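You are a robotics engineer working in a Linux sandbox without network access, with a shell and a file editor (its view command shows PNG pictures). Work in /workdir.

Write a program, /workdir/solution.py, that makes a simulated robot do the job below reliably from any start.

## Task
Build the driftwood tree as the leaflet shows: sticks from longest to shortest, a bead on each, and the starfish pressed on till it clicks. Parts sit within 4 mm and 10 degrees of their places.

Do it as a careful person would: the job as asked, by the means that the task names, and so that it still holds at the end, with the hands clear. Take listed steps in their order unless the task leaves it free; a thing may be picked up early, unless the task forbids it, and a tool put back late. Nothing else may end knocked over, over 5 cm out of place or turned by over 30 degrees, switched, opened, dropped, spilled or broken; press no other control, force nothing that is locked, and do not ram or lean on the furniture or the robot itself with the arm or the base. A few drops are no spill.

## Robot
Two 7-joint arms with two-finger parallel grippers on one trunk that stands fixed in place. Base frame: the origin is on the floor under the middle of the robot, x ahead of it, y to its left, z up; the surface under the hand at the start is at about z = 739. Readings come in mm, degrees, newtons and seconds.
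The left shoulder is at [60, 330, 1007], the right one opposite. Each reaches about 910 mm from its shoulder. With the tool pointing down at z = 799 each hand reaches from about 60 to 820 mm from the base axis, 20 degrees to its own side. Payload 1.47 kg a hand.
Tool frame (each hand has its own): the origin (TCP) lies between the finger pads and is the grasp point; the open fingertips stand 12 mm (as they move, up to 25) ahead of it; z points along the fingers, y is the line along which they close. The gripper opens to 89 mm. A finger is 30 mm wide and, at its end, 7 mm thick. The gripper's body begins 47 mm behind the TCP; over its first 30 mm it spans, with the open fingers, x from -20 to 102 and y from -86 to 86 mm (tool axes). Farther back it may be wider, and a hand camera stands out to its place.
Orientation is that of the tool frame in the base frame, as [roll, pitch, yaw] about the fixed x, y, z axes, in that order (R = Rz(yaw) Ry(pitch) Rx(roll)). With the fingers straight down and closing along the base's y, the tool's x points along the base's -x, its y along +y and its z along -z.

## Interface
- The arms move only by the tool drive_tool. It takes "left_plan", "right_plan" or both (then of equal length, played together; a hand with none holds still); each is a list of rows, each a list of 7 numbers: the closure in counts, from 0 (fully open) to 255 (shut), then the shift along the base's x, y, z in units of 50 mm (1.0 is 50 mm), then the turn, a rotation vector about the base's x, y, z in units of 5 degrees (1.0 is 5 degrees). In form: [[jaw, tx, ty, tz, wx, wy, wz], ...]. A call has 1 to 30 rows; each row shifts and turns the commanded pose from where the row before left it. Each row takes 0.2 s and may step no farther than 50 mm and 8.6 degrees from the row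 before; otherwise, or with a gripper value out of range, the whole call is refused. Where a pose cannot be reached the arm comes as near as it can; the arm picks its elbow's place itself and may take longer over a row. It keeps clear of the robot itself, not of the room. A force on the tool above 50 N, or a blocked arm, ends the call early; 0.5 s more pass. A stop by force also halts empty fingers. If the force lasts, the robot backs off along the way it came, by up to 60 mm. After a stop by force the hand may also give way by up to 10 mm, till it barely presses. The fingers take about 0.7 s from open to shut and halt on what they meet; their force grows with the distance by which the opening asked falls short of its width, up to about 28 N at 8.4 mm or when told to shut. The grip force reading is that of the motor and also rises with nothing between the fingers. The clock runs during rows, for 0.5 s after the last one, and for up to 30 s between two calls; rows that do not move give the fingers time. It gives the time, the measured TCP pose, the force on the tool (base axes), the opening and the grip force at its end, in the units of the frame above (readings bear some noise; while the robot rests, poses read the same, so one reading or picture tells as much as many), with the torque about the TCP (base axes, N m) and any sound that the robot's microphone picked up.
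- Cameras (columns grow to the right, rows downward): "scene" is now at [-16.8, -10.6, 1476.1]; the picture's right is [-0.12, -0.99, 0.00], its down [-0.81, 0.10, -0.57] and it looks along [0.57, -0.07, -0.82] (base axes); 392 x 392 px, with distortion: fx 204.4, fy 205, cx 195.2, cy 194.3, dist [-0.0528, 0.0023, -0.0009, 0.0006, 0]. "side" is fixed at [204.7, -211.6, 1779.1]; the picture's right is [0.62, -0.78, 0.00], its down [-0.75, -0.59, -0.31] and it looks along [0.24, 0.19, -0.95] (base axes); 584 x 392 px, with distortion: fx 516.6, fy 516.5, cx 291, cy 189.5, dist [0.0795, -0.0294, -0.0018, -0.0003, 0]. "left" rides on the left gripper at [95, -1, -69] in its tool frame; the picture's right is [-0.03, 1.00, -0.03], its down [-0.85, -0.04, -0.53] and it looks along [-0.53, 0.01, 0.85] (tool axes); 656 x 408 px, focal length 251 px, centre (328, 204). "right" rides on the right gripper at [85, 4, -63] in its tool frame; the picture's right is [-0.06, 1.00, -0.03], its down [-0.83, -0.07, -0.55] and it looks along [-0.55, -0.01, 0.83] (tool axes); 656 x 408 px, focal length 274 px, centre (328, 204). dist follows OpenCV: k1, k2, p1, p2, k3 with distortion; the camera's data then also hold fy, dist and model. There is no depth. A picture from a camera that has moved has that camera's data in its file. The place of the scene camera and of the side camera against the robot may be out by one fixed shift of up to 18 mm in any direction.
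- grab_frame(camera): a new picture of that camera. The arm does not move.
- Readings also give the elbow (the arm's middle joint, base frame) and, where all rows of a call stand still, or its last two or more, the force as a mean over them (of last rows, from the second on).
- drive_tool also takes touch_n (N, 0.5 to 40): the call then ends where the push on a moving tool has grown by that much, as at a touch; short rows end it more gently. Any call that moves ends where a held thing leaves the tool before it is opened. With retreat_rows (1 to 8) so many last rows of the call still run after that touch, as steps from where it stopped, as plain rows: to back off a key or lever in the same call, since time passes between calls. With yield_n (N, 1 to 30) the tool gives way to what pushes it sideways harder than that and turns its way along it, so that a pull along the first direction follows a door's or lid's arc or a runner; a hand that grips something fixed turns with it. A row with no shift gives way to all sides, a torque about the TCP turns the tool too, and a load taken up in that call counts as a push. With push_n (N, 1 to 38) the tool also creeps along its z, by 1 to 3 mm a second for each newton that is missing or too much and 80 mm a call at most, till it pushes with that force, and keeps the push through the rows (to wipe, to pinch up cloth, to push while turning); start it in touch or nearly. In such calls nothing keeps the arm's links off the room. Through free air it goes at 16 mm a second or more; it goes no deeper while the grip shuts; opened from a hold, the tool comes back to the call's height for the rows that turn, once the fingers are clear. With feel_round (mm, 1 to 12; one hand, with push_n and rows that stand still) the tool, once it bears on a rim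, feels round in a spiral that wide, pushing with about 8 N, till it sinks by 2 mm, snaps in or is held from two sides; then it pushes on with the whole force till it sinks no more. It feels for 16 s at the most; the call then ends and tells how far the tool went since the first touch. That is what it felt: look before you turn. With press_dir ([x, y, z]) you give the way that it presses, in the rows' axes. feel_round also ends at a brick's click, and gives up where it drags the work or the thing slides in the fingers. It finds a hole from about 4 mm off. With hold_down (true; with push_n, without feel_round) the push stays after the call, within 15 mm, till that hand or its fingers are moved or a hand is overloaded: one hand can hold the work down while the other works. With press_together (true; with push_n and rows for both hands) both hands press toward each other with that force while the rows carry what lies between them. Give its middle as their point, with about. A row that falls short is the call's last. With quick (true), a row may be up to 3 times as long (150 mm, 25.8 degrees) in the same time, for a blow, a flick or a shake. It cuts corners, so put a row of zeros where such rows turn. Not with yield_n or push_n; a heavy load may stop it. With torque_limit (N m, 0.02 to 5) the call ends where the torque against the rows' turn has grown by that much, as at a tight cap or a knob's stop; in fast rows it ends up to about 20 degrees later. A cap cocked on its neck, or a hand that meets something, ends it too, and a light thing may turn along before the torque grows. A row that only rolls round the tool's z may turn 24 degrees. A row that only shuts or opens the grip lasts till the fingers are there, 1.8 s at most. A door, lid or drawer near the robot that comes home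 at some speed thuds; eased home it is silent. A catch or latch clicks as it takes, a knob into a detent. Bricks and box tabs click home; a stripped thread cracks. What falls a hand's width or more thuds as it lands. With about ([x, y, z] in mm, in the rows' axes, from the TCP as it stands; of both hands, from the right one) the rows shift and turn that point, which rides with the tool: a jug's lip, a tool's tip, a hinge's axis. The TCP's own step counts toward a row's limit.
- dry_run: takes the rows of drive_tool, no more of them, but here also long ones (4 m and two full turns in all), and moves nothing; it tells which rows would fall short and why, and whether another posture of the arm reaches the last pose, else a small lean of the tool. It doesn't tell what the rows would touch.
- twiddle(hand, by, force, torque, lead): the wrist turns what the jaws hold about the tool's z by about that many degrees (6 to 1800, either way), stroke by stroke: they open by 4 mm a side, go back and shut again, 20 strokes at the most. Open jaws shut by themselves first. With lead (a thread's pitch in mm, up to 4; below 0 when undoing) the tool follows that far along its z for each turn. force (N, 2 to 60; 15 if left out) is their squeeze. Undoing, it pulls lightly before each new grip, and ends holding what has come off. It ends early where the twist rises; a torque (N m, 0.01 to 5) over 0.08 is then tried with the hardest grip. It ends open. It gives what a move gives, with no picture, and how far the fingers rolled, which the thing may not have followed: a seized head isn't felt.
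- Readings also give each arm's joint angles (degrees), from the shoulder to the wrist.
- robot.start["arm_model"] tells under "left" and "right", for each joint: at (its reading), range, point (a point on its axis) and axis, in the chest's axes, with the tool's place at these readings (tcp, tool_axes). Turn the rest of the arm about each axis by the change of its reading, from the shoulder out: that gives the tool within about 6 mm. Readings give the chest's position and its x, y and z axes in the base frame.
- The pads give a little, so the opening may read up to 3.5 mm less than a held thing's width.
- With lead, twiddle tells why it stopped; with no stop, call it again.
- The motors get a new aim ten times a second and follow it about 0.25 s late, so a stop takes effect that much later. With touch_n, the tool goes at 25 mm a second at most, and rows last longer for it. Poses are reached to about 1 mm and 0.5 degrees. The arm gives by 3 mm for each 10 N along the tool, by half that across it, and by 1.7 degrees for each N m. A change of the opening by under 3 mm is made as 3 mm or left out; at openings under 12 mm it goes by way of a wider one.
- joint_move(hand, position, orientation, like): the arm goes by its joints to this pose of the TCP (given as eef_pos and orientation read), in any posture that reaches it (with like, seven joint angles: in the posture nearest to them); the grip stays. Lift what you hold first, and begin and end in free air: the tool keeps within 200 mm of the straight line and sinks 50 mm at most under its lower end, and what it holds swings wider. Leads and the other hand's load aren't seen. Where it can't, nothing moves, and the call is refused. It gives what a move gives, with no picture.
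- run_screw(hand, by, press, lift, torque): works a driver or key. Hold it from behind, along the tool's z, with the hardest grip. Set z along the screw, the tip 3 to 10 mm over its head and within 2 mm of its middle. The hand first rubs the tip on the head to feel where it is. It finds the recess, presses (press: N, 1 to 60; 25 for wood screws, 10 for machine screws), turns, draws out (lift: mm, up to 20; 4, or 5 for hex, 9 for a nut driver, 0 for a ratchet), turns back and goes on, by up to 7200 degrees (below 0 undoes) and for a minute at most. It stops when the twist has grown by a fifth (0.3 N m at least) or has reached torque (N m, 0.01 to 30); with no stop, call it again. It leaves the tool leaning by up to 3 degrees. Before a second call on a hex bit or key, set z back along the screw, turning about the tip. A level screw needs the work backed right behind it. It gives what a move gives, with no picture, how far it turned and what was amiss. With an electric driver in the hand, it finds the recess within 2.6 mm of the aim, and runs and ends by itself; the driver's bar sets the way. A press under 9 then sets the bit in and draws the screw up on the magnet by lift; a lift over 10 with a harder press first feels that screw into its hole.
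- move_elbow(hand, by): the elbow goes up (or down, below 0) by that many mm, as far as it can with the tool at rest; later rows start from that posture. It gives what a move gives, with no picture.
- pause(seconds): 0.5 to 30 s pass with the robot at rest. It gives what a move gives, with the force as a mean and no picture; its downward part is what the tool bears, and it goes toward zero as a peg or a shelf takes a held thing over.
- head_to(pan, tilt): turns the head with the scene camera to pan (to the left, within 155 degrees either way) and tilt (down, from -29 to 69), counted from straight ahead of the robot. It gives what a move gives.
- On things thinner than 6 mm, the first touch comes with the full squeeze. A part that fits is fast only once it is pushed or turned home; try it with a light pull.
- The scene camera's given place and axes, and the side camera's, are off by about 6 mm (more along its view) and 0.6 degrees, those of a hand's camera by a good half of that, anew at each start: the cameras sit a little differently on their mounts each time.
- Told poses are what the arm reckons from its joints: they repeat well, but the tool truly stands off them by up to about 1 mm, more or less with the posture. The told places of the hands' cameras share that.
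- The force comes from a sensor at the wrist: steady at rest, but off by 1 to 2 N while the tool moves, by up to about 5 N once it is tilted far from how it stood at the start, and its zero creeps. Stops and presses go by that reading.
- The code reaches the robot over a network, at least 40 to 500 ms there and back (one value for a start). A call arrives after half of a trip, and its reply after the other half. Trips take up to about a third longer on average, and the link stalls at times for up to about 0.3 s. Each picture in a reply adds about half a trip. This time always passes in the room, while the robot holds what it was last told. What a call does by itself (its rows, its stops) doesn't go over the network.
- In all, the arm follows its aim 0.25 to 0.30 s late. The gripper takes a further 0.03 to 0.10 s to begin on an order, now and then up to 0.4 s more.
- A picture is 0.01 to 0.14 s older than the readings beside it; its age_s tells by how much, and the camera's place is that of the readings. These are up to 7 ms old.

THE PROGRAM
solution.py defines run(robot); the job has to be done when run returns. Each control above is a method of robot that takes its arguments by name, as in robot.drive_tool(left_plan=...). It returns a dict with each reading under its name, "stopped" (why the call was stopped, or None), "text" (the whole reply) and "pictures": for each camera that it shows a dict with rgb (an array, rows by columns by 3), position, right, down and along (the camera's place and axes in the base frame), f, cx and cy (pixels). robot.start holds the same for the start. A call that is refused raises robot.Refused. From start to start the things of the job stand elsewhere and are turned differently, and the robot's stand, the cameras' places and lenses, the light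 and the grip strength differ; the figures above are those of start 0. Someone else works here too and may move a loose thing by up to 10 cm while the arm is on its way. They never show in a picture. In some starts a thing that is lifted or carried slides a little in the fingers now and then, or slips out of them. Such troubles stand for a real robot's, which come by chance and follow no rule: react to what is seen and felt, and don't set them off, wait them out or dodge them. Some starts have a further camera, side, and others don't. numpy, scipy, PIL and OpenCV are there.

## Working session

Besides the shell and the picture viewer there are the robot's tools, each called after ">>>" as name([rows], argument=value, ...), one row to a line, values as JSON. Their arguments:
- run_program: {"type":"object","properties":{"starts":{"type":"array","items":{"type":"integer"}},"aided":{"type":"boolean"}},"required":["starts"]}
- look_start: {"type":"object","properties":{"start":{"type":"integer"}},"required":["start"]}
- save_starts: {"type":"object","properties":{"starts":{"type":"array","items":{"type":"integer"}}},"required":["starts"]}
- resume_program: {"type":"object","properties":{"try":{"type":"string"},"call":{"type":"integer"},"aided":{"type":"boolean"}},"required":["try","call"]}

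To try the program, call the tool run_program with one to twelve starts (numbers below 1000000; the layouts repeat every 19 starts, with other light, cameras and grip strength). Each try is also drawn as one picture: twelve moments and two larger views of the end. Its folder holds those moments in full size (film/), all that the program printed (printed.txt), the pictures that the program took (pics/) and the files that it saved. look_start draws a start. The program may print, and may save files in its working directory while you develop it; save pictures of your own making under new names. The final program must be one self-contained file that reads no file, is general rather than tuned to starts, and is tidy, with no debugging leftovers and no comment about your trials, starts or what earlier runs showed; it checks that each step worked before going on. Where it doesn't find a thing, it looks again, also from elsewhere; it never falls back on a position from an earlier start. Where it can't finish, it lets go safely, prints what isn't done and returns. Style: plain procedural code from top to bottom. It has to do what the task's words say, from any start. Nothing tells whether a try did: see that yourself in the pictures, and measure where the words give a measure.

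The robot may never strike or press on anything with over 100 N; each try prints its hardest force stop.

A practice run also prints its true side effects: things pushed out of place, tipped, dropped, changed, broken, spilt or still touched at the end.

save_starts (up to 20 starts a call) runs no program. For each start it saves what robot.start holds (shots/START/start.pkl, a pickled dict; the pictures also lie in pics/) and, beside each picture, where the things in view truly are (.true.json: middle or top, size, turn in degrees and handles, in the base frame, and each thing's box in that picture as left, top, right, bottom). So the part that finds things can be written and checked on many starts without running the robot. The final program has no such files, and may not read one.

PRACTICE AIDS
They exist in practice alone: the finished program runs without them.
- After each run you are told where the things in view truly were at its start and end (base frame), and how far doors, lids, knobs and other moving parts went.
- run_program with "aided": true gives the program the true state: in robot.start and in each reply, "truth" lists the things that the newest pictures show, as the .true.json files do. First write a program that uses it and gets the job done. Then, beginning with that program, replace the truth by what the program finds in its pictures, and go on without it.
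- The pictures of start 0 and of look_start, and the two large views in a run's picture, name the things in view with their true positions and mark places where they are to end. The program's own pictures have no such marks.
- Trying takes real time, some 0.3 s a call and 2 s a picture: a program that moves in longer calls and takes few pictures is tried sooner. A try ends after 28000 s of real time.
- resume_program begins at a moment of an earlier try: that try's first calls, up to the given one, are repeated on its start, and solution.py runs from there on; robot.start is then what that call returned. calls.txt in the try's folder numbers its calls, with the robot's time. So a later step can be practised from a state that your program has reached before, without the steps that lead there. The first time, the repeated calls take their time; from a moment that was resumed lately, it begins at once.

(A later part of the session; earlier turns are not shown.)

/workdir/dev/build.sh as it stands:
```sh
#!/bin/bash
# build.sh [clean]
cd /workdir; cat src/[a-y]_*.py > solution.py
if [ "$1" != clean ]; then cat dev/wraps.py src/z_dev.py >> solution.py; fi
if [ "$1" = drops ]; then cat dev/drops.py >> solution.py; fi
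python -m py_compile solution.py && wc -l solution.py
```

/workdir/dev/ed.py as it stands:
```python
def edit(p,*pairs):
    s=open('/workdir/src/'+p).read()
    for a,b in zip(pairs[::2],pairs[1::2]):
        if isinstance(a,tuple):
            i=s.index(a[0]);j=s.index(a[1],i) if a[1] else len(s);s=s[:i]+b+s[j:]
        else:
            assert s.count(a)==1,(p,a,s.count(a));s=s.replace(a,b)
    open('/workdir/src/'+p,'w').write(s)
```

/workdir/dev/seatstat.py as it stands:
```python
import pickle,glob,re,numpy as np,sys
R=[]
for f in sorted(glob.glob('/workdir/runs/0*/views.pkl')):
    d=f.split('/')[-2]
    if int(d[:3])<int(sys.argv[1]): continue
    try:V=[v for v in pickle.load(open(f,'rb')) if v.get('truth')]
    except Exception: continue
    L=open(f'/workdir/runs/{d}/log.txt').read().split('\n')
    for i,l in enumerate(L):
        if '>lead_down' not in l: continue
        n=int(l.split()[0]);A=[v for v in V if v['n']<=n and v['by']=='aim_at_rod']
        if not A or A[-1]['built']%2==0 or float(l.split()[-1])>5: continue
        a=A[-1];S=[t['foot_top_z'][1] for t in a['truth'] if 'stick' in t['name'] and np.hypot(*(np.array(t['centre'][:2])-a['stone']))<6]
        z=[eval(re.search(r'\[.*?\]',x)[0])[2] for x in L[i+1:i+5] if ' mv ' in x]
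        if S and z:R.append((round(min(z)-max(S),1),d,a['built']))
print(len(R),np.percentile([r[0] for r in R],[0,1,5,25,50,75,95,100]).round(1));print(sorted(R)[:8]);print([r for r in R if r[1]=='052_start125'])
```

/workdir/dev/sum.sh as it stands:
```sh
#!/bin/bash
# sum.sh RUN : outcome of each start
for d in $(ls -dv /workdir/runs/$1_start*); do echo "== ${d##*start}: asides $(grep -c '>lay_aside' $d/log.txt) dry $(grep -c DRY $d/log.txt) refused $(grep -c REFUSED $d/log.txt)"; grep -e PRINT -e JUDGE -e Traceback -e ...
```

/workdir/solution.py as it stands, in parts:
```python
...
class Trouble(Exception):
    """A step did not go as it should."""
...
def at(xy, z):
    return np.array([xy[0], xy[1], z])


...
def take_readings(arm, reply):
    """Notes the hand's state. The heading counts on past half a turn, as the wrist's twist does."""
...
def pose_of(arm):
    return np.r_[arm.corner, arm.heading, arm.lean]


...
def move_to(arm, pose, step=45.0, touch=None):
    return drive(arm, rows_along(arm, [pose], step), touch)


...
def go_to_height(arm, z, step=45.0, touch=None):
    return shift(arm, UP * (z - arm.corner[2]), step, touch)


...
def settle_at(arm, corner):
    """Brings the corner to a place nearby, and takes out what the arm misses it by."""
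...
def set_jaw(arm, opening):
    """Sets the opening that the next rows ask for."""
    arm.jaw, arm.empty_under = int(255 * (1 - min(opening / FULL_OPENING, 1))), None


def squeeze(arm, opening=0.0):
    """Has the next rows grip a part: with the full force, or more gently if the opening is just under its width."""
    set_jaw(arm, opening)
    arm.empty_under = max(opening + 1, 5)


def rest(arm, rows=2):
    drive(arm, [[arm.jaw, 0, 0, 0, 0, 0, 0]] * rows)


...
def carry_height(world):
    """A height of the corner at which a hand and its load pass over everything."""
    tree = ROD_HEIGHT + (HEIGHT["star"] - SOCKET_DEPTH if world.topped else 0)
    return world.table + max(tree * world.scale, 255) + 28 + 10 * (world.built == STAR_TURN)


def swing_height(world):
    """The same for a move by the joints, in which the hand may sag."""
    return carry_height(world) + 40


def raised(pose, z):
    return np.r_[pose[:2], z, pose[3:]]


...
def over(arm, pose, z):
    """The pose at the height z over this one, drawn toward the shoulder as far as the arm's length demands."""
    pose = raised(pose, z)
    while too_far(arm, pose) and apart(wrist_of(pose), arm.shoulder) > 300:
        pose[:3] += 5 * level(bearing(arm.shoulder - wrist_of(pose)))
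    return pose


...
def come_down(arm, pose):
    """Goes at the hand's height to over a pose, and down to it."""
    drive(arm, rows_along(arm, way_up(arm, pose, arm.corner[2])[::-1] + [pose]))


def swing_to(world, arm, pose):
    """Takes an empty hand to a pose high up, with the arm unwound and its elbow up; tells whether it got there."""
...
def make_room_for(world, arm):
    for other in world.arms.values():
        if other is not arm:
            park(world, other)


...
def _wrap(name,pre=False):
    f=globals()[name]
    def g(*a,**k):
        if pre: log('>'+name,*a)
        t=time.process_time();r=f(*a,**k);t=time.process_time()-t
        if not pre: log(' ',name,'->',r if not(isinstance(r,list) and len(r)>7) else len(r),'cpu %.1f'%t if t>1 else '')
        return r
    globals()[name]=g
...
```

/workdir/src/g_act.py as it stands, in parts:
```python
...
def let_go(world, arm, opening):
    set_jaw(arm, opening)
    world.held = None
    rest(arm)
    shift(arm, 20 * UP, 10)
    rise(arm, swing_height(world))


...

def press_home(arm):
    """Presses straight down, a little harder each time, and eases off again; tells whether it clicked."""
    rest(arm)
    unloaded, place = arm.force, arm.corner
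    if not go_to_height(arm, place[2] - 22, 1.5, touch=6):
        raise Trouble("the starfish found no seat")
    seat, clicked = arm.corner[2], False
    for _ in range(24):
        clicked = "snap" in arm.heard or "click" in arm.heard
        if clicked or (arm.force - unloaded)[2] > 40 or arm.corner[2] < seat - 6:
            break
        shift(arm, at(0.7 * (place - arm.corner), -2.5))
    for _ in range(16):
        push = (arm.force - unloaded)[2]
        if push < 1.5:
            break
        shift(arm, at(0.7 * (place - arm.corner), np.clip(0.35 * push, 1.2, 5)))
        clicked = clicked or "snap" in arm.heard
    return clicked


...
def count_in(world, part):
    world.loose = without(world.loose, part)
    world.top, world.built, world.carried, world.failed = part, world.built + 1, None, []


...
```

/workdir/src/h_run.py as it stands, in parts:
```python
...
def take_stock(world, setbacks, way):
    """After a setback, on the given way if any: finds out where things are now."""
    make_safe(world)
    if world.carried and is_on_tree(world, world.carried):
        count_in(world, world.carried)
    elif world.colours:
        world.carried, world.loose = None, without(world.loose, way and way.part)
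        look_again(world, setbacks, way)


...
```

```bash
cd /workdir && python - <<'E'
import sys;sys.path.insert(0,'dev')
from ed import edit
edit('g_act.py','''def press_home(arm):''','''def square_up(world, way):
    """Pinches a stick that has slipped down the rod by itself, which turns it to its proper direction."""
    arm, pose = way.arm, np.r_[world.stone.xy, way.end.pose[2:]]
    make_room_for(world, arm)
    if not swing_to(world, arm, over(arm, pose, swing_height(world))):
        raise Trouble("the hand does not get back to the tree")
    set_jaw(arm, way.end.opening + 8)
    come_down(arm, raised(pose, carry_height(world)))
    settle_at(arm, at(pose, arm.corner[2] - 15))
    if go_to_height(arm, pose[2] + world.seat_error, touch=5):
        raise Trouble("the fingers do not get round the stick on the tree")
    for _ in range(2):
        squeeze(arm)
        rest(arm)
        set_jaw(arm, way.end.opening)
        rest(arm)
    let_go(world, arm, way.end.opening)


def press_home(arm):''')
edit('h_run.py','''        count_in(world, world.carried)
''','''        count_in(world, world.carried)
        if way.part.kind == "stick" and not way.end.lift:
            square_up(world, way)
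''')
E
cat > dev/rodslip.py <<'E'

# ---- dev only: sticks slip out of the fingers high on the rod, turned
_ld=lead_down
def lead_down(w,arm,seat,lift):
    if w.built%2==0:
        move_to(arm,pose_of(arm)+[0,0,0,(12,-20,25,-14,18,-25,20)[w.built//2]*(1 if w.stone.xy[1]>0 else -1),0])
        take_readings(arm,arm.robot.drive_tool(**{arm.name+'_plan':[[arm.jaw-20,0,0,-.1,0,0,0]]*3}));rest(arm)
        raise Trouble("the fingers are empty")
    return _ld(w,arm,seat,lift)
_wrap('square_up',True)
E
dev/build.sh && cat dev/rodslip.py >> solution.py
```

```text
1730 solution.py
```

>>> run_program(starts=[125,127], aided=true)

```text
start 125: the program ran to its end; ended at 1141 s after 777 calls; force stops 0; side effects: none; picture: runs/054_start125/film.png
truly, at the start (base frame, mm): stone tree base middle [620.0, 84.0, 879.0], turned -69.0 degrees; driftwood stick middle [721.0, 305.0, 753.0], turned 85.0 degrees; sea glass bead middle [449.0, -133.0, 750.0], turned 108.0 degrees; driftwood stick middle [442.0, 217.0, 753.0], turned -90.0 degrees; sea glass bead middle [392.0, -106.0, 750.0], turned -147.0 degrees; driftwood stick middle [612.0, 302.0, 753.0], turned 99.0 degrees; sea glass bead middle [459.0, -204.0, 750.0], turned 7.0 degrees; driftwood stick middle [655.0, -164.0, 753.0], turned 107.0 degrees; sea glass bead middle [705.0, 11.0, 750.0], turned 59.0 degrees; driftwood stick middle [520.0, 235.0, 753.0], turned -90.0 degrees; sea glass bead middle [503.0, 111.0, 750.0], turned -86.0 degrees; driftwood stick middle [464.0, 20.0, 753.0], turned -88.0 degrees; sea glass bead middle [498.0, -190.0, 750.0], turned 58.0 degrees; driftwood stick middle [529.0, -76.0, 753.0], turned 4.0 degrees; sea glass bead middle [400.0, -5.0,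 750.0], turned 102.0 degrees; starfish topper middle [594.0, -189.0, 798.0], turned 64.0 degrees
truly, at the end (base frame, mm): stone tree base middle [620.0, 84.0, 879.0], turned -68.0 degrees; driftwood stick middle [620.0, 84.0, 794.0], turned -69.0 degrees; sea glass bead middle [620.0, 84.0, 810.0], turned 119.0 degrees; driftwood stick middle [621.0, 84.0, 825.0], turned -44.0 degrees; sea glass bead middle [620.0, 84.0, 840.0], turned -125.0 degrees; driftwood stick middle [620.0, 84.0, 855.0], turned 94.0 degrees; sea glass bead middle [620.0, 84.0, 870.0], turned 13.0 degrees; driftwood stick middle [621.0, 84.0, 885.0], turned -53.0 degrees; sea glass bead middle [620.0, 84.0, 900.0], turned 42.0 degrees; driftwood stick middle [620.0, 84.0, 915.0], turned -90.0 degrees; sea glass bead middle [620.0, 85.0, 930.0], turned -88.0 degrees; driftwood stick middle [621.0, 84.0, 945.0], turned -52.0 degrees; sea glass bead middle [620.0, 85.0, 960.0], turned 68.0 degrees; driftwood stick middle [621.0, 84.0, 976.0], turned -67.0 degrees; sea glass bead middle [620.0, 84.0, 991.0], turned 115.0 degrees; starfish topper middle [620.0, 84.0, 1038.0], turned -67.0 degrees

start 127: the program ran to its end; ended at 997 s after 687 calls; force stops 0; side effects: none; picture: runs/054_start127/film.png
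truly, at the start (base frame, mm): stone tree base middle [532.0, -32.0, 862.0], turned -80.0 degrees; driftwood stick middle [331.0, 162.0, 739.0], turned -103.0 degrees; sea glass bead middle [655.0, -127.0, 737.0], turned 19.0 degrees; driftwood stick middle [660.0, 142.0, 739.0], turned 86.0 degrees; sea glass bead middle [351.0, 6.0, 737.0], turned 152.0 degrees; driftwood stick middle [511.0, 191.0, 739.0], turned -89.0 degrees; sea glass bead middle [392.0, -80.0, 737.0], turned 148.0 degrees; driftwood stick middle [401.0, 114.0, 739.0], turned 79.0 degrees; sea glass bead middle [413.0, -135.0, 737.0], turned -52.0 degrees; driftwood stick middle [628.0, -243.0, 739.0], turned 71.0 degrees; sea glass bead middle [303.0, -163.0, 737.0], turned -42.0 degrees; driftwood stick middle [590.0, 165.0, 739.0], turned 76.0 degrees; sea glass bead middle [430.0, -254.0, 737.0], turned -162.0 degrees; driftwood stick middle [521.0, -183.0, 739.0], turned 178.0 degrees; sea glass bead middle [458.0, -301.0, 737.0], turned 129.0 degrees; starfish topper middle [514.0, -312.0, 783.0], turned -155.0 degrees
truly, at the end (base frame, mm): stone tree base middle [532.0, -32.0, 862.0], turned -80.0 degrees; driftwood stick middle [532.0, -32.0, 780.0], turned -79.0 degrees; sea glass bead middle [533.0, -32.0, 971.0], turned -16.0 degrees; driftwood stick middle [532.0, -32.0, 809.0], turned 125.0 degrees; sea glass bead middle [532.0, -31.0, 912.0], turned 103.0 degrees; driftwood stick middle [532.0, -32.0, 838.0], turned 83.0 degrees; sea glass bead middle [533.0, -32.0, 941.0], turned 133.0 degrees; driftwood stick middle [532.0, -32.0, 868.0], turned 115.0 degrees; sea glass bead middle [532.0, -31.0, 794.0], turned -37.0 degrees; driftwood stick middle [532.0, -32.0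, 897.0], turned 80.0 degrees; sea glass bead middle [532.0, -32.0, 824.0], turned 24.0 degrees; driftwood stick middle [532.0, -32.0, 926.0], turned 116.0 degrees; sea glass bead middle [532.0, -32.0, 853.0], turned -125.0 degrees; driftwood stick middle [532.0, -32.0, 956.0], turned 101.0 degrees; sea glass bead middle [532.0, -32.0, 882.0], turned 160.0 degrees; starfish topper middle [532.0, -32.0, 1016.0], turned -79.0 degrees
```

```bash
cd /workdir && dev/sum.sh 054 40 | grep -v "fingers are empty\|is_on_tree -> True"; python dev/turnstat.py 53 | head -8; python dev/seatstat.py 53
```

```text
== 125: asides 5 dry 0 refused 0
776 1140 The tree is built.
776 1140 JUDGE 0:-1/z-1 1:+0/z+0 2:+1/z+0 3:+1/z-1 4:-1/z-1 5:+0/z-1 6:+0/z+0 7:+1/z+1 loose ()
776 1140 END real 1224.78 cpu 39.33
111 174     mv l [619.0, 84.5, 991.4] -55'heard': 'thud
191 299     mv l [619.1, 83.3, 991.6] -64'heard': 'thud
292 456     mv l [618.9, 83.2, 991.1] -62'heard': 'thud
== 127: asides 1 dry 0 refused 0
686 997 The tree is built.
686 997 JUDGE 0:+1/z+0 1:+1/z+0 2:+2/z-1 3:+1/z+0 4:+1/z-1 5:+0/z-1 6:+0/z-1 7:+1/z+0 loose ()
686 997 END real 1210.03 cpu 32.71
141 220     mv l [531.8, -29.1, 972.0] -35'heard': 'thud
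245 387     mv r [533.1, -32.4, 970.2] 57'heard': 'thud
324 507     mv l [532.7, -31.7, 970.8] -51'heard': 'thud
beads 28 [26  2] gh [-0.4  0.5  1.4]
sticks 24 [23  1] gh [-0.1  0.8  4.4]
[(-49, 40, 0), (-44, 39, 0), (54, 40, 0), (60, 40, 0)]
28 [ 2.   2.2  2.8  3.8  4.9  6.4  7.  52.3]
[(2.0, '054_start125', 3), (2.8, '053_start125', 13), (2.9, '054_start125', 7), (3.0, '054_start125', 11), (3.5, '054_start125', 13), (3.6, '054_start125', 1), (3.7, '053_start125', 3), (3.8, '054_start125', 5)]
[]
```

```bash
cd /workdir && rm -rf src_bak9; cp -r src src_bak9; dev/build.sh
```

```text
1730 solution.py
```

>>> run_program(starts=[302,303,304,305,306,307,308,309,310,311,312,313], aided=true)

```text
start 302: the program ran to its end; ended at 918 s after 602 calls; force stops 0; side effects: none; picture: runs/055_start302/film.png
truly, at the start (base frame, mm): stone tree base middle [502.0, 77.0, 880.0], turned -106.0 degrees; driftwood stick middle [512.0, 313.0, 755.0], turned -61.0 degrees; sea glass bead middle [456.0, -49.0, 752.0], turned 63.0 degrees; driftwood stick middle [608.0, 218.0, 755.0], turned 102.0 degrees; sea glass bead middle [546.0, -133.0, 752.0], turned 41.0 degrees; driftwood stick middle [653.0, -132.0, 755.0], turned -87.0 degrees; sea glass bead middle [609.0, 95.0, 752.0], turned -88.0 degrees; driftwood stick middle [369.0, 292.0, 755.0], turned 92.0 degrees; sea glass bead middle [308.0, 1.0, 752.0], turned 90.0 degrees; driftwood stick middle [418.0, 255.0, 755.0], turned -83.0 degrees; sea glass bead middle [317.0, 89.0, 752.0], turned 10.0 degrees; driftwood stick middle [378.0, 130.0, 755.0], turned -43.0 degrees; sea glass bead middle [304.0, 157.0, 752.0], turned -117.0 degrees; driftwood stick middle [583.0, -43.0,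 755.0], turned 83.0 degrees; sea glass bead middle [330.0, -125.0, 752.0], turned -149.0 degrees; starfish topper middle [482.0, -110.0, 799.0], turned 105.0 degrees
truly, at the end (base frame, mm): stone tree base middle [502.0, 77.0, 880.0], turned -106.0 degrees; driftwood stick middle [502.0, 77.0, 796.0], turned -104.0 degrees; sea glass bead middle [502.0, 77.0, 989.0], turned 80.0 degrees; driftwood stick middle [501.0, 77.0, 826.0], turned 99.0 degrees; sea glass bead middle [501.0, 77.0, 930.0], turned -16.0 degrees; driftwood stick middle [501.0, 76.0, 855.0], turned -123.0 degrees; sea glass bead middle [502.0, 77.0, 960.0], turned -135.0 degrees; driftwood stick middle [502.0, 77.0, 885.0], turned -89.0 degrees; sea glass bead middle [502.0, 76.0, 900.0], turned 32.0 degrees; driftwood stick middle [501.0, 77.0, 915.0], turned 55.0 degrees; sea glass bead middle [501.0, 76.0, 840.0], turned -33.0 degrees; driftwood stick middle [502.0, 76.0, 945.0], turned -88.0 degrees; sea glass bead middle [502.0, 77.0, 870.0], turned -139.0 degrees; driftwood stick middle [502.0, 77.0, 975.0], turned 76.0 degrees; sea glass bead middle [501.0, 76.0, 811.0], turned -129.0 degrees; starfish topper middle [502.0, 77.0, 1036.0], turned 75.0 degrees

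start 303: the program ran to its end; ended at 871 s after 541 calls; force stops 0; side effects: none; picture: runs/055_start303/film.png
truly, at the start (base frame, mm): stone tree base middle [523.0, 59.0, 870.0], turned -69.0 degrees; driftwood stick middle [414.0, 206.0, 746.0], turned 91.0 degrees; sea glass bead middle [326.0, 307.0, 744.0], turned 73.0 degrees; driftwood stick middle [517.0, 258.0, 746.0], turned 98.0 degrees; sea glass bead middle [404.0, -15.0, 744.0], turned -43.0 degrees; driftwood stick middle [457.0, -133.0, 746.0], turned 4.0 degrees; sea glass bead middle [384.0, 63.0, 744.0], turned 71.0 degrees; driftwood stick middle [629.0, 265.0, 746.0], turned -87.0 degrees; sea glass bead middle [609.0, 70.0, 744.0], turned 136.0 degrees; driftwood stick middle [579.0, 237.0, 746.0], turned 82.0 degrees; sea glass bead middle [344.0, -141.0, 744.0], turned 26.0 degrees; driftwood stick middle [456.0, 333.0, 746.0], turned -75.0 degrees; sea glass bead middle [479.0, 211.0, 744.0], turned -90.0 degrees; driftwood stick middle [713.0, -218.0, 746.0], turned -11.0 degrees; sea glass bead middle [334.0, 7.0, 744.0], turned 54.0 degrees; starfish topper middle [553.0, -181.0, 790.0], turned 34.0 degrees
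truly, at the end (base frame, mm): stone tree base middle [522.0, 59.0, 870.0], turned -69.0 degrees; driftwood stick middle [523.0, 60.0, 787.0], turned 112.0 degrees; sea glass bead middle [522.0, 60.0, 802.0], turned 45.0 degrees; driftwood stick middle [522.0, 59.0, 817.0], turned 135.0 degrees; sea glass bead middle [522.0, 60.0, 831.0], turned -14.0 degrees; driftwood stick middle [523.0, 60.0, 846.0], turned -87.0 degrees; sea glass bead middle [522.0, 59.0, 861.0], turned 45.0 degrees; driftwood stick middle [522.0, 60.0, 876.0], turned -54.0 degrees; sea glass bead middle [522.0, 59.0, 890.0], turned 163.0 degrees; driftwood stick middle [523.0, 59.0, 905.0], turned 90.0 degrees; sea glass bead middle [523.0, 59.0, 920.0], turned 58.0 degrees; driftwood stick middle [522.0, 59.0, 935.0], turned -52.0 degrees; sea glass bead middle [522.0, 59.0, 949.0], turned -75.0 degrees; driftwood stick middle [523.0, 59.0, 964.0], turned 112.0 degrees; sea glass bead middle [523.0, 59.0, 979.0], turned 23.0 degrees; starfish topper middle [522.0, 59.0, 1025.0], turned 112.0 degrees

start 304: the program ran to its end; ended at 1152 s after 684 calls; force stops 0; side effects: none; picture: runs/055_start304/film.png
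truly, at the start (base frame, mm): stone tree base middle [559.0, -106.0, 862.0], turned -113.0 degrees; driftwood stick middle [625.0, 208.0, 747.0], turned -4.0 degrees; sea glass bead middle [446.0, -260.0, 745.0], turned -138.0 degrees; driftwood stick middle [437.0, 72.0, 747.0], turned -103.0 degrees; sea glass bead middle [578.0, -377.0, 745.0], turned -44.0 degrees; driftwood stick middle [528.0, 74.0, 747.0], turned -124.0 degrees; sea glass bead middle [377.0, -373.0, 745.0], turned -166.0 degrees; driftwood stick middle [622.0, -266.0, 747.0], turned -116.0 degrees; sea glass bead middle [455.0, -89.0, 745.0], turned 159.0 degrees; driftwood stick middle [364.0, 75.0, 747.0], turned -90.0 degrees; sea glass bead middle [665.0, -50.0, 745.0], turned -161.0 degrees; driftwood stick middle [470.0, -198.0, 747.0], turned 171.0 degrees; sea glass bead middle [656.0, -87.0, 745.0], turned 90.0 degrees; driftwood stick middle [660.0, 120.0, 747.0], turned 4.0 degrees; sea glass bead middle [671.0, -361.0, 745.0], turned 53.0 degrees; starfish topper middle [452.0, -313.0, 788.0], turned 10.0 degrees
truly, at the end (base frame, mm): stone tree base middle [559.0, -106.0, 862.0], turned -112.0 degrees; driftwood stick middle [558.0, -106.0, 785.0], turned 67.0 degrees; sea glass bead middle [558.0, -106.0, 799.0], turned -129.0 degrees; driftwood stick middle [559.0, -106.0, 812.0], turned -88.0 degrees; driftwood stick middle [558.0, -106.0, 840.0], turned -131.0 degrees; sea glass bead middle [559.0, -106.0, 936.0], turned -177.0 degrees; driftwood stick middle [559.0, -106.0, 867.0], turned -100.0 degrees; sea glass bead middle [559.0, -105.0, 964.0], turned 162.0 degrees; driftwood stick middle [559.0, -106.0, 895.0], turned -134.0 degrees; sea glass bead middle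 [558.0, -106.0, 826.0], turned -161.0 degrees; driftwood stick middle [559.0, -106.0, 922.0], turned -97.0 degrees; sea glass bead middle [559.0, -106.0, 853.0], turned 140.0 degrees; driftwood stick middle [559.0, -106.0, 950.0], turned 67.0 degrees; sea glass bead middle [559.0, -106.0, 881.0], turned 77.0 degrees; starfish topper middle [559.0, -106.0, 1006.0], turned 67.0 degrees; white gift box left front ear middle [455.0, 445.0, 740.0], turned to 0.0 degrees (shut 90.0, open 0.0)
truly, parts that move: white gift box left front ear turns from 90 (shut) to 0 (open) degrees: 0 at the start, 0 to 0 on the way, 0 at the end; white gift box left side turns from 90 (shut) to 0 (open) degrees: 0 at the start, 0 to 0 on the way, 0 at the end

start 305: the program ran to its end; ended at 1055 s after 581 calls; force stops 0; side effects: none; picture: runs/055_start305/film.png
truly, at the start (base frame, mm): stone tree base middle [490.0, 5.0, 860.0], turned 171.0 degrees; driftwood stick middle [583.0, 96.0, 744.0], turned 91.0 degrees; sea glass bead middle [394.0, -186.0, 742.0], turned -64.0 degrees; driftwood stick middle [453.0, 190.0, 744.0], turned -99.0 degrees; sea glass bead middle [347.0, -233.0, 742.0], turned 112.0 degrees; driftwood stick middle [333.0, 277.0, 744.0], turned 141.0 degrees; sea glass bead middle [357.0, -83.0, 742.0], turned -158.0 degrees; driftwood stick middle [596.0, -168.0, 744.0], turned -83.0 degrees; sea glass bead middle [609.0, -26.0, 742.0], turned 66.0 degrees; driftwood stick middle [298.0, 99.0, 744.0], turned 172.0 degrees; sea glass bead middle [447.0, -206.0, 742.0], turned -95.0 degrees; driftwood stick middle [545.0, 264.0, 744.0], turned -173.0 degrees; sea glass bead middle [297.0, -153.0, 742.0], turned -25.0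 degrees; driftwood stick middle [435.0, -112.0, 744.0], turned 5.0 degrees; sea glass bead middle [378.0, -154.0, 742.0], turned 66.0 degrees; starfish topper middle [538.0, -243.0, 785.0], turned -56.0 degrees
truly, at the end (base frame, mm): stone tree base middle [490.0, 5.0, 860.0], turned 171.0 degrees; driftwood stick middle [490.0, 5.0, 782.0], turned 172.0 degrees; sea glass bead middle [490.0, 5.0, 796.0], turned -30.0 degrees; driftwood stick middle [490.0, 6.0, 810.0], turned 15.0 degrees; sea glass bead middle [490.0, 6.0, 907.0], turned 145.0 degrees; driftwood stick middle [490.0, 5.0, 838.0], turned 152.0 degrees; sea glass bead middle [491.0, 5.0, 934.0], turned -161.0 degrees; driftwood stick middle [490.0, 5.0, 865.0], turned -175.0 degrees; sea glass bead middle [491.0, 5.0, 962.0], turned 38.0 degrees; driftwood stick middle [491.0, 5.0, 893.0], turned 149.0 degrees; sea glass bead middle [490.0, 5.0, 824.0], turned -73.0 degrees; driftwood stick middle [490.0, 5.0, 920.0], turned -173.0 degrees; sea glass bead middle [490.0, 5.0, 851.0], turned 14.0 degrees; driftwood stick middle [491.0, 5.0, 948.0], turned -9.0 degrees; sea glass bead middle [491.0, 5.0, 879.0], turned 98.0 degrees; starfish topper middle [490.0, 5.0, 1005.0], turned 171.0 degrees

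start 306: the program ran to its end; ended at 991 s after 545 calls; force stops 0; side effects: none; picture: runs/055_start306/film.png
truly, at the start (base frame, mm): stone tree base middle [541.0, 76.0, 865.0], turned -90.0 degrees; driftwood stick middle [332.0, 225.0, 749.0], turned -96.0 degrees; sea glass bead middle [504.0, -191.0, 746.0], turned 91.0 degrees; driftwood stick middle [499.0, 246.0, 749.0], turned -86.0 degrees; sea glass bead middle [372.0, -76.0, 746.0], turned 83.0 degrees; driftwood stick middle [666.0, -139.0, 749.0], turned -88.0 degrees; sea glass bead middle [315.0, 95.0, 746.0], turned 178.0 degrees; driftwood stick middle [595.0, -142.0, 749.0], turned 89.0 degrees; sea glass bead middle [444.0, -12.0, 746.0], turned 29.0 degrees; driftwood stick middle [631.0, 268.0, 748.0], turned 103.0 degrees; sea glass bead middle [437.0, 83.0, 746.0], turned -79.0 degrees; driftwood stick middle [446.0, 186.0, 749.0], turned -61.0 degrees; sea glass bead middle [405.0, -148.0, 746.0], turned -122.0 degrees; driftwood stick middle [587.0, 237.0, 749.0], turned -80.0 degrees; sea glass bead middle [389.0, -265.0, 746.0], turned 50.0 degrees; starfish topper middle [535.0, -91.0, 790.0], turned 58.0 degrees
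truly, at the end (base frame, mm): stone tree base middle [541.0, 77.0, 865.0], turned -90.0 degrees; driftwood stick middle [540.0, 77.0, 787.0], turned -87.0 degrees; sea glass bead middle [541.0, 77.0, 968.0], turned 76.0 degrees; driftwood stick middle [541.0, 77.0, 815.0], turned -64.0 degrees; sea glass bead middle [540.0, 76.0, 912.0], turned 111.0 degrees; driftwood stick middle [541.0, 76.0, 843.0], turned -106.0 degrees; sea glass bead middle [541.0, 77.0, 856.0], turned 135.0 degrees; driftwood stick middle [541.0, 76.0, 870.0], turned 106.0 degrees; sea glass bead middle [541.0, 76.0, 884.0], turned 32.0 degrees; driftwood stick middle [541.0, 77.0, 898.0], turned 71.0 degrees; sea glass bead middle [541.0, 77.0, 829.0], turned -83.0 degrees; driftwood stick middle [541.0, 76.0, 926.0], turned -71.0 degrees; sea glass bead middle [540.0, 77.0, 940.0], turned -88.0 degrees; driftwood stick middle [541.0, 76.0, 954.0], turned -87.0 degrees; sea glass bead middle [540.0, 77.0, 801.0], turned 78.0 degrees; starfish topper middle [541.0, 77.0, 1011.0], turned 93.0 degrees

start 307: the program ran to its end; ended at 1469 s after 851 calls; force stops 0; side effects: none; picture: runs/055_start307/film.png
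truly, at the start (base frame, mm): stone tree base middle [485.0, 62.0, 867.0], turned -79.0 degrees; driftwood stick middle [448.0, 260.0, 751.0], turned -67.0 degrees; sea glass bead middle [365.0, -135.0, 749.0], turned 126.0 degrees; driftwood stick middle [298.0, 220.0, 751.0], turned -76.0 degrees; sea glass bead middle [343.0, 12.0, 749.0], turned -63.0 degrees; driftwood stick middle [581.0, -144.0, 751.0], turned 107.0 degrees; sea glass bead middle [317.0, -105.0, 749.0], turned -34.0 degrees; driftwood stick middle [566.0, 283.0, 751.0], turned 107.0 degrees; sea glass bead middle [245.0, 107.0, 749.0], turned -61.0 degrees; driftwood stick middle [372.0, 181.0, 751.0], turned -84.0 degrees; sea glass bead middle [431.0, -167.0, 749.0], turned -44.0 degrees; driftwood stick middle [502.0, -81.0, 751.0], turned 93.0 degrees; sea glass bead middle [333.0, 57.0, 749.0], turned 14.0 degrees; driftwood stick middle [517.0, 293.0, 751.0], turned -86.0 degrees; sea glass bead middle [368.0, -54.0, 749.0], turned -95.0 degrees; starfish topper middle [519.0, -195.0, 792.0], turned -157.0 degrees
truly, at the end (base frame, mm): stone tree base middle [485.0, 62.0, 867.0], turned -79.0 degrees; driftwood stick middle [485.0, 62.0, 789.0], turned -77.0 degrees; sea glass bead middle [485.0, 62.0, 803.0], turned 120.0 degrees; driftwood stick middle [485.0, 62.0, 817.0], turned -53.0 degrees; sea glass bead middle [485.0, 62.0, 914.0], turned -21.0 degrees; driftwood stick middle [485.0, 62.0, 845.0], turned 84.0 degrees; sea glass bead middle [485.0, 62.0, 859.0], turned -15.0 degrees; driftwood stick middle [486.0, 62.0, 872.0], turned -64.0 degrees; sea glass bead middle [485.0, 62.0, 886.0], turned -100.0 degrees; driftwood stick middle [486.0, 62.0, 900.0], turned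 -100.0 degrees; sea glass bead middle [486.0, 62.0, 831.0], turned -41.0 degrees; driftwood stick middle [486.0, 62.0, 928.0], turned -63.0 degrees; sea glass bead middle [486.0, 62.0, 942.0], turned -1.0 degrees; driftwood stick middle [486.0, 62.0, 956.0], turned -78.0 degrees; sea glass bead middle [485.0, 62.0, 970.0], turned -73.0 degrees; starfish topper middle [485.0, 62.0, 1013.0], turned -79.0 degrees

start 308: the program ran to its end; ended at 1092 s after 576 calls; force stops 0; side effects: none; picture: runs/055_start308/film.png
truly, at the start (base frame, mm): stone tree base middle [428.0, -10.0, 868.0], turned -16.0 degrees; driftwood stick middle [287.0, 235.0, 755.0], turned -96.0 degrees; sea glass bead middle [396.0, -120.0, 752.0], turned 130.0 degrees; driftwood stick middle [555.0, 175.0, 755.0], turned 78.0 degrees; sea glass bead middle [263.0, -73.0, 752.0], turned 177.0 degrees; driftwood stick middle [459.0, 167.0, 755.0], turned -74.0 degrees; sea glass bead middle [361.0, 137.0, 752.0], turned 66.0 degrees; driftwood stick middle [575.0, 335.0, 755.0], turned -170.0 degrees; sea glass bead middle [388.0, 177.0, 752.0], turned 116.0 degrees; driftwood stick middle [561.0, -166.0, 755.0], turned -72.0 degrees; sea glass bead middle [313.0, -150.0, 752.0], turned -77.0 degrees; driftwood stick middle [318.0, 68.0, 755.0], turned 90.0 degrees; sea glass bead middle [264.0, -252.0, 752.0], turned -8.0 degrees; driftwood stick middle [438.0, -174.0, 755.0], turned 87.0 degrees; sea glass bead middle [361.0, -181.0, 752.0], turned -93.0 degrees; starfish topper middle [502.0, -228.0, 795.0], turned 18.0 degrees
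truly, at the end (base frame, mm): stone tree base middle [428.0, -10.0, 868.0], turned -16.0 degrees; driftwood stick middle [427.0, -10.0, 792.0], turned -16.0 degrees; sea glass bead middle [428.0, -10.0, 967.0], turned 87.0 degrees; driftwood stick middle [427.0, -11.0, 819.0], turned -172.0 degrees; sea glass bead middle [427.0, -10.0, 913.0], turned -152.0 degrees; driftwood stick middle [428.0, -10.0, 846.0], turned -35.0 degrees; sea glass bead middle [427.0, -10.0, 940.0], turned 84.0 degrees; driftwood stick middle [427.0, -10.0, 872.0], turned 178.0 degrees; sea glass bead middle [428.0, -10.0, 886.0], turned 116.0 degrees; driftwood stick middle [428.0, -11.0, 899.0], turned -38.0 degrees; sea glass bead middle [428.0, -10.0, 832.0], turned -76.0 degrees; driftwood stick middle [428.0, -10.0, 926.0], turned 179.0 degrees; sea glass bead middle [428.0, -10.0, 859.0], turned 5.0 degrees; driftwood stick middle [428.0, -10.0, 953.0], turned -16.0 degrees; sea glass bead middle [428.0, -10.0, 805.0], turned -96.0 degrees; starfish topper middle [428.0, -10.0, 1009.0], turned -16.0 degrees

start 309: the program ran to its end; ended at 920 s after 610 calls; force stops 0; side effects: none; picture: runs/055_start309/film.png
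truly, at the start (base frame, mm): stone tree base middle [545.0, 29.0, 887.0], turned -78.0 degrees; driftwood stick middle [501.0, 245.0, 757.0], turned -70.0 degrees; sea glass bead middle [382.0, -182.0, 754.0], turned -87.0 degrees; driftwood stick middle [347.0, 219.0, 757.0], turned -96.0 degrees; sea glass bead middle [328.0, -220.0, 754.0], turned 121.0 degrees; driftwood stick middle [434.0, 205.0, 757.0], turned 85.0 degrees; sea glass bead middle [378.0, 100.0, 754.0], turned -154.0 degrees; driftwood stick middle [660.0, -69.0, 757.0], turned -89.0 degrees; sea glass bead middle [496.0, -92.0, 754.0], turned 178.0 degrees; driftwood stick middle [640.0, 347.0, 757.0], turned 8.0 degrees; sea glass bead middle [330.0, -62.0, 754.0], turned 76.0 degrees; driftwood stick middle [437.0, -18.0, 757.0], turned -75.0 degrees; sea glass bead middle [473.0, -181.0, 754.0], turned -47.0 degrees; driftwood stick middle [628.0, 76.0, 757.0], turned 110.0 degrees; sea glass bead middle [389.0, -109.0, 754.0], turned 142.0 degrees; starfish topper middle [556.0, -182.0, 803.0], turned -164.0 degrees
truly, at the end (base frame, mm): stone tree base middle [545.0, 29.0, 887.0], turned -78.0 degrees; driftwood stick middle [546.0, 30.0, 800.0], turned -78.0 degrees; sea glass bead middle [545.0, 29.0, 815.0], turned -58.0 degrees; driftwood stick middle [546.0, 29.0, 831.0], turned -54.0 degrees; sea glass bead middle [545.0, 29.0, 846.0], turned 165.0 degrees; driftwood stick middle [546.0, 29.0, 862.0], turned 84.0 degrees; sea glass bead middle [545.0, 29.0, 970.0], turned 174.0 degrees; driftwood stick middle [546.0, 29.0, 893.0], turned 116.0 degrees; sea glass bead middle [545.0, 29.0, 1001.0], turned 162.0 degrees; driftwood stick middle [546.0, 29.0, 923.0], turned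 -99.0 degrees; sea glass bead middle [546.0, 29.0, 939.0], turned 106.0 degrees; driftwood stick middle [545.0, 29.0, 955.0], turned -62.0 degrees; sea glass bead middle [545.0, 29.0, 877.0], turned -29.0 degrees; driftwood stick middle [545.0, 29.0, 986.0], turned 103.0 degrees; sea glass bead middle [545.0, 28.0, 908.0], turned 162.0 degrees; starfish topper middle [545.0, 29.0, 1050.0], turned -78.0 degrees

start 310: the program ran to its end; ended at 1015 s after 660 calls; force stops 0; side effects: none; picture: runs/055_start310/film.png
truly, at the start (base frame, mm): stone tree base middle [483.0, 0.0, 860.0], turned -122.0 degrees; driftwood stick middle [388.0, 280.0, 744.0], turned 84.0 degrees; sea glass bead middle [305.0, -255.0, 741.0], turned -110.0 degrees; driftwood stick middle [584.0, 139.0, 744.0], turned 68.0 degrees; sea glass bead middle [350.0, -75.0, 741.0], turned 108.0 degrees; driftwood stick middle [519.0, 239.0, 744.0], turned 63.0 degrees; sea glass bead middle [461.0, -282.0, 741.0], turned 140.0 degrees; driftwood stick middle [594.0, -75.0, 744.0], turned -96.0 degrees; sea glass bead middle [324.0, -172.0, 741.0], turned 28.0 degrees; driftwood stick middle [448.0, 204.0, 744.0], turned -88.0 degrees; sea glass bead middle [411.0, -144.0, 741.0], turned 47.0 degrees; driftwood stick middle [332.0, 260.0, 744.0], turned -79.0 degrees; sea glass bead middle [361.0, 139.0, 741.0], turned -63.0 degrees; driftwood stick middle [511.0, -163.0, 744.0], turned 104.0 degrees; sea glass bead middle [335.0, 38.0, 741.0], turned -178.0 degrees; starfish topper middle [577.0, -250.0, 785.0], turned 19.0 degrees
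truly, at the end (base frame, mm): stone tree base middle [483.0, 0.0, 860.0], turned -122.0 degrees; driftwood stick middle [482.0, 0.0, 782.0], turned -132.0 degrees; sea glass bead middle [483.0, 0.0, 796.0], turned -90.0 degrees; driftwood stick middle [483.0, 0.0, 809.0], turned -102.0 degrees; sea glass bead middle [482.0, 0.0, 823.0], turned 130.0 degrees; driftwood stick middle [482.0, 0.0, 837.0], turned 38.0 degrees; sea glass bead middle [483.0, 0.0, 934.0], turned 137.0 degrees; driftwood stick middle [483.0, -1.0, 865.0], turned -109.0 degrees; sea glass bead middle [483.0, -1.0, 962.0], turned 45.0 degrees; driftwood stick middle [483.0, -1.0, 892.0], turned 36.0 degrees; sea glass bead middle [483.0, 0.0, 906.0], turned -1.0 degrees; driftwood stick middle [483.0, 0.0, 920.0], turned -107.0 degrees; sea glass bead middle [483.0, 0.0, 851.0], turned -79.0 degrees; driftwood stick middle [482.0, 0.0, 948.0], turned 58.0 degrees; sea glass bead middle [483.0, 0.0, 878.0], turned 151.0 degrees; starfish topper middle [483.0, 0.0, 1005.0], turned 57.0 degrees

start 311: the program ran to its end; ended at 1130 s after 625 calls; force stops 0; side effects: none; picture: runs/055_start311/film.png
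truly, at the start (base frame, mm): stone tree base middle [535.0, 101.0, 852.0], turned -86.0 degrees; driftwood stick middle [487.0, 344.0, 739.0], turned -95.0 degrees; sea glass bead middle [426.0, -37.0, 737.0], turned -58.0 degrees; driftwood stick middle [372.0, 331.0, 739.0], turned -7.0 degrees; sea glass bead middle [312.0, 191.0, 737.0], turned -20.0 degrees; driftwood stick middle [622.0, -96.0, 739.0], turned 106.0 degrees; sea glass bead middle [378.0, 224.0, 737.0], turned -94.0 degrees; driftwood stick middle [649.0, 369.0, 739.0], turned 164.0 degrees; sea glass bead middle [373.0, -82.0, 737.0], turned -108.0 degrees; driftwood stick middle [423.0, 70.0, 739.0], turned 118.0 degrees; sea glass bead middle [410.0, -123.0, 737.0], turned -52.0 degrees; driftwood stick middle [356.0, -15.0, 739.0], turned -12.0 degrees; sea glass bead middle [484.0, -115.0, 737.0], turned -56.0 degrees; driftwood stick middle [572.0, 255.0, 739.0], turned -128.0 degrees; sea glass bead middle [372.0, -146.0, 737.0], turned -9.0 degrees; starfish topper middle [577.0, -114.0, 779.0], turned -121.0 degrees
truly, at the end (base frame, mm): stone tree base middle [535.0, 101.0, 852.0], turned -86.0 degrees; driftwood stick middle [535.0, 100.0, 776.0], turned 94.0 degrees; sea glass bead middle [535.0, 100.0, 790.0], turned 0.0 degrees; driftwood stick middle [535.0, 100.0, 803.0], turned -62.0 degrees; sea glass bead middle [535.0, 100.0, 817.0], turned -45.0 degrees; driftwood stick middle [535.0, 100.0, 830.0], turned 75.0 degrees; sea glass bead middle [535.0, 100.0, 844.0], turned -110.0 degrees; driftwood stick middle [535.0, 101.0, 857.0], turned 108.0 degrees; sea glass bead middle [535.0, 100.0, 870.0], turned -55.0 degrees; driftwood stick middle [535.0, 100.0,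 884.0], turned 73.0 degrees; sea glass bead middle [536.0, 101.0, 897.0], turned -71.0 degrees; driftwood stick middle [535.0, 101.0, 911.0], turned -70.0 degrees; sea glass bead middle [536.0, 101.0, 925.0], turned -38.0 degrees; driftwood stick middle [535.0, 101.0, 938.0], turned -86.0 degrees; sea glass bead middle [535.0, 101.0, 952.0], turned 18.0 degrees; starfish topper middle [535.0, 101.0, 994.0], turned -85.0 degrees

start 312: the program ran to its end; ended at 1028 s after 608 calls; force stops 0; side effects: none; picture: runs/055_start312/film.png
truly, at the start (base frame, mm): stone tree base middle [462.0, 175.0, 858.0], turned -160.0 degrees; driftwood stick middle [326.0, 272.0, 739.0], turned -87.0 degrees; sea glass bead middle [364.0, 102.0, 737.0], turned -124.0 degrees; driftwood stick middle [266.0, 273.0, 739.0], turned 89.0 degrees; sea glass bead middle [734.0, -63.0, 737.0], turned -32.0 degrees; driftwood stick middle [570.0, -21.0, 739.0], turned -100.0 degrees; sea glass bead middle [346.0, -96.0, 737.0], turned -133.0 degrees; driftwood stick middle [549.0, 428.0, 739.0], turned -78.0 degrees; sea glass bead middle [610.0, 173.0, 737.0], turned 67.0 degrees; driftwood stick middle [392.0, 346.0, 739.0], turned -93.0 degrees; sea glass bead middle [395.0, 26.0, 737.0], turned -65.0 degrees; driftwood stick middle [465.0, 13.0, 739.0], turned -130.0 degrees; sea glass bead middle [389.0, -92.0, 737.0], turned 173.0 degrees; driftwood stick middle [587.0, 238.0, 739.0], turned -97.0 degrees; sea glass bead middle [323.0, -41.0, 737.0], turned -131.0 degrees; starfish topper middle [500.0, -91.0, 781.0], turned 31.0 degrees
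truly, at the end (base frame, mm): stone tree base middle [462.0, 175.0, 858.0], turned -160.0 degrees; driftwood stick middle [461.0, 175.0, 778.0], turned -160.0 degrees; sea glass bead middle [461.0, 175.0, 792.0], turned -131.0 degrees; driftwood stick middle [461.0, 175.0, 806.0], turned 44.0 degrees; sea glass bead middle [461.0, 175.0, 905.0], turned -58.0 degrees; driftwood stick middle [461.0, 175.0, 835.0], turned -178.0 degrees; sea glass bead middle [461.0, 175.0, 933.0], turned -61.0 degrees; driftwood stick middle [461.0, 175.0, 863.0], turned -145.0 degrees; sea glass bead middle [462.0, 176.0, 962.0], turned 39.0 degrees; driftwood stick middle [461.0, 175.0, 891.0], turned -1.0 degrees; sea glass bead middle [461.0, 175.0, 821.0], turned -91.0 degrees; driftwood stick middle [462.0, 175.0, 919.0], turned -144.0 degrees; sea glass bead middle [461.0, 175.0, 849.0], turned -141.0 degrees; driftwood stick middle [461.0, 175.0, 948.0], turned 21.0 degrees; sea glass bead middle [462.0, 175.0, 877.0], turned -179.0 degrees; starfish topper middle [462.0, 175.0, 1006.0], turned 20.0 degrees

start 313: the program ran to its end; ended at 1294 s after 796 calls; force stops 0; side effects: none; picture: runs/055_start313/film.png
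truly, at the start (base frame, mm): stone tree base middle [467.0, 77.0, 876.0], turned -110.0 degrees; driftwood stick middle [454.0, 302.0, 746.0], turned -88.0 degrees; sea glass bead middle [385.0, -112.0, 743.0], turned 38.0 degrees; driftwood stick middle [617.0, -28.0, 746.0], turned -76.0 degrees; sea glass bead middle [350.0, -180.0, 743.0], turned -7.0 degrees; driftwood stick middle [602.0, 311.0, 746.0], turned -94.0 degrees; sea glass bead middle [474.0, -208.0, 743.0], turned 55.0 degrees; driftwood stick middle [351.0, 150.0, 746.0], turned 92.0 degrees; sea glass bead middle [375.0, -43.0, 743.0], turned 106.0 degrees; driftwood stick middle [574.0, -65.0, 746.0], turned -83.0 degrees; sea glass bead middle [330.0, -127.0, 743.0], turned -118.0 degrees; driftwood stick middle [308.0, 362.0, 746.0], turned 153.0 degrees; sea glass bead middle [462.0, -27.0, 743.0], turned -114.0 degrees; driftwood stick middle [544.0, 221.0, 746.0], turned -106.0 degrees; sea glass bead middle [353.0, 30.0, 743.0], turned 120.0 degrees; starfish topper middle [483.0, -133.0, 792.0], turned -80.0 degrees
truly, at the end (base frame, mm): stone tree base middle [467.0, 77.0, 876.0], turned -110.0 degrees; driftwood stick middle [467.0, 77.0, 789.0], turned 70.0 degrees; sea glass bead middle [467.0, 77.0, 990.0], turned 56.0 degrees; driftwood stick middle [467.0, 78.0, 820.0], turned 94.0 degrees; sea glass bead middle [467.0, 77.0, 835.0], turned -16.0 degrees; driftwood stick middle [466.0, 77.0, 850.0], turned 51.0 degrees; sea glass bead middle [467.0, 77.0, 866.0], turned 38.0 degrees; driftwood stick middle [468.0, 77.0, 881.0], turned 83.0 degrees; sea glass bead middle [467.0, 77.0, 804.0], turned 58.0 degrees; driftwood stick middle [467.0, 78.0, 912.0], turned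 -132.0 degrees; sea glass bead middle [467.0, 77.0, 928.0], turned -83.0 degrees; driftwood stick middle [466.0, 77.0, 943.0], turned -94.0 degrees; sea glass bead middle [467.0, 77.0, 959.0], turned -104.0 degrees; driftwood stick middle [467.0, 77.0, 974.0], turned -110.0 degrees; sea glass bead middle [467.0, 77.0, 897.0], turned 102.0 degrees; starfish topper middle [467.0, 77.0, 1038.0], turned -108.0 degrees
```

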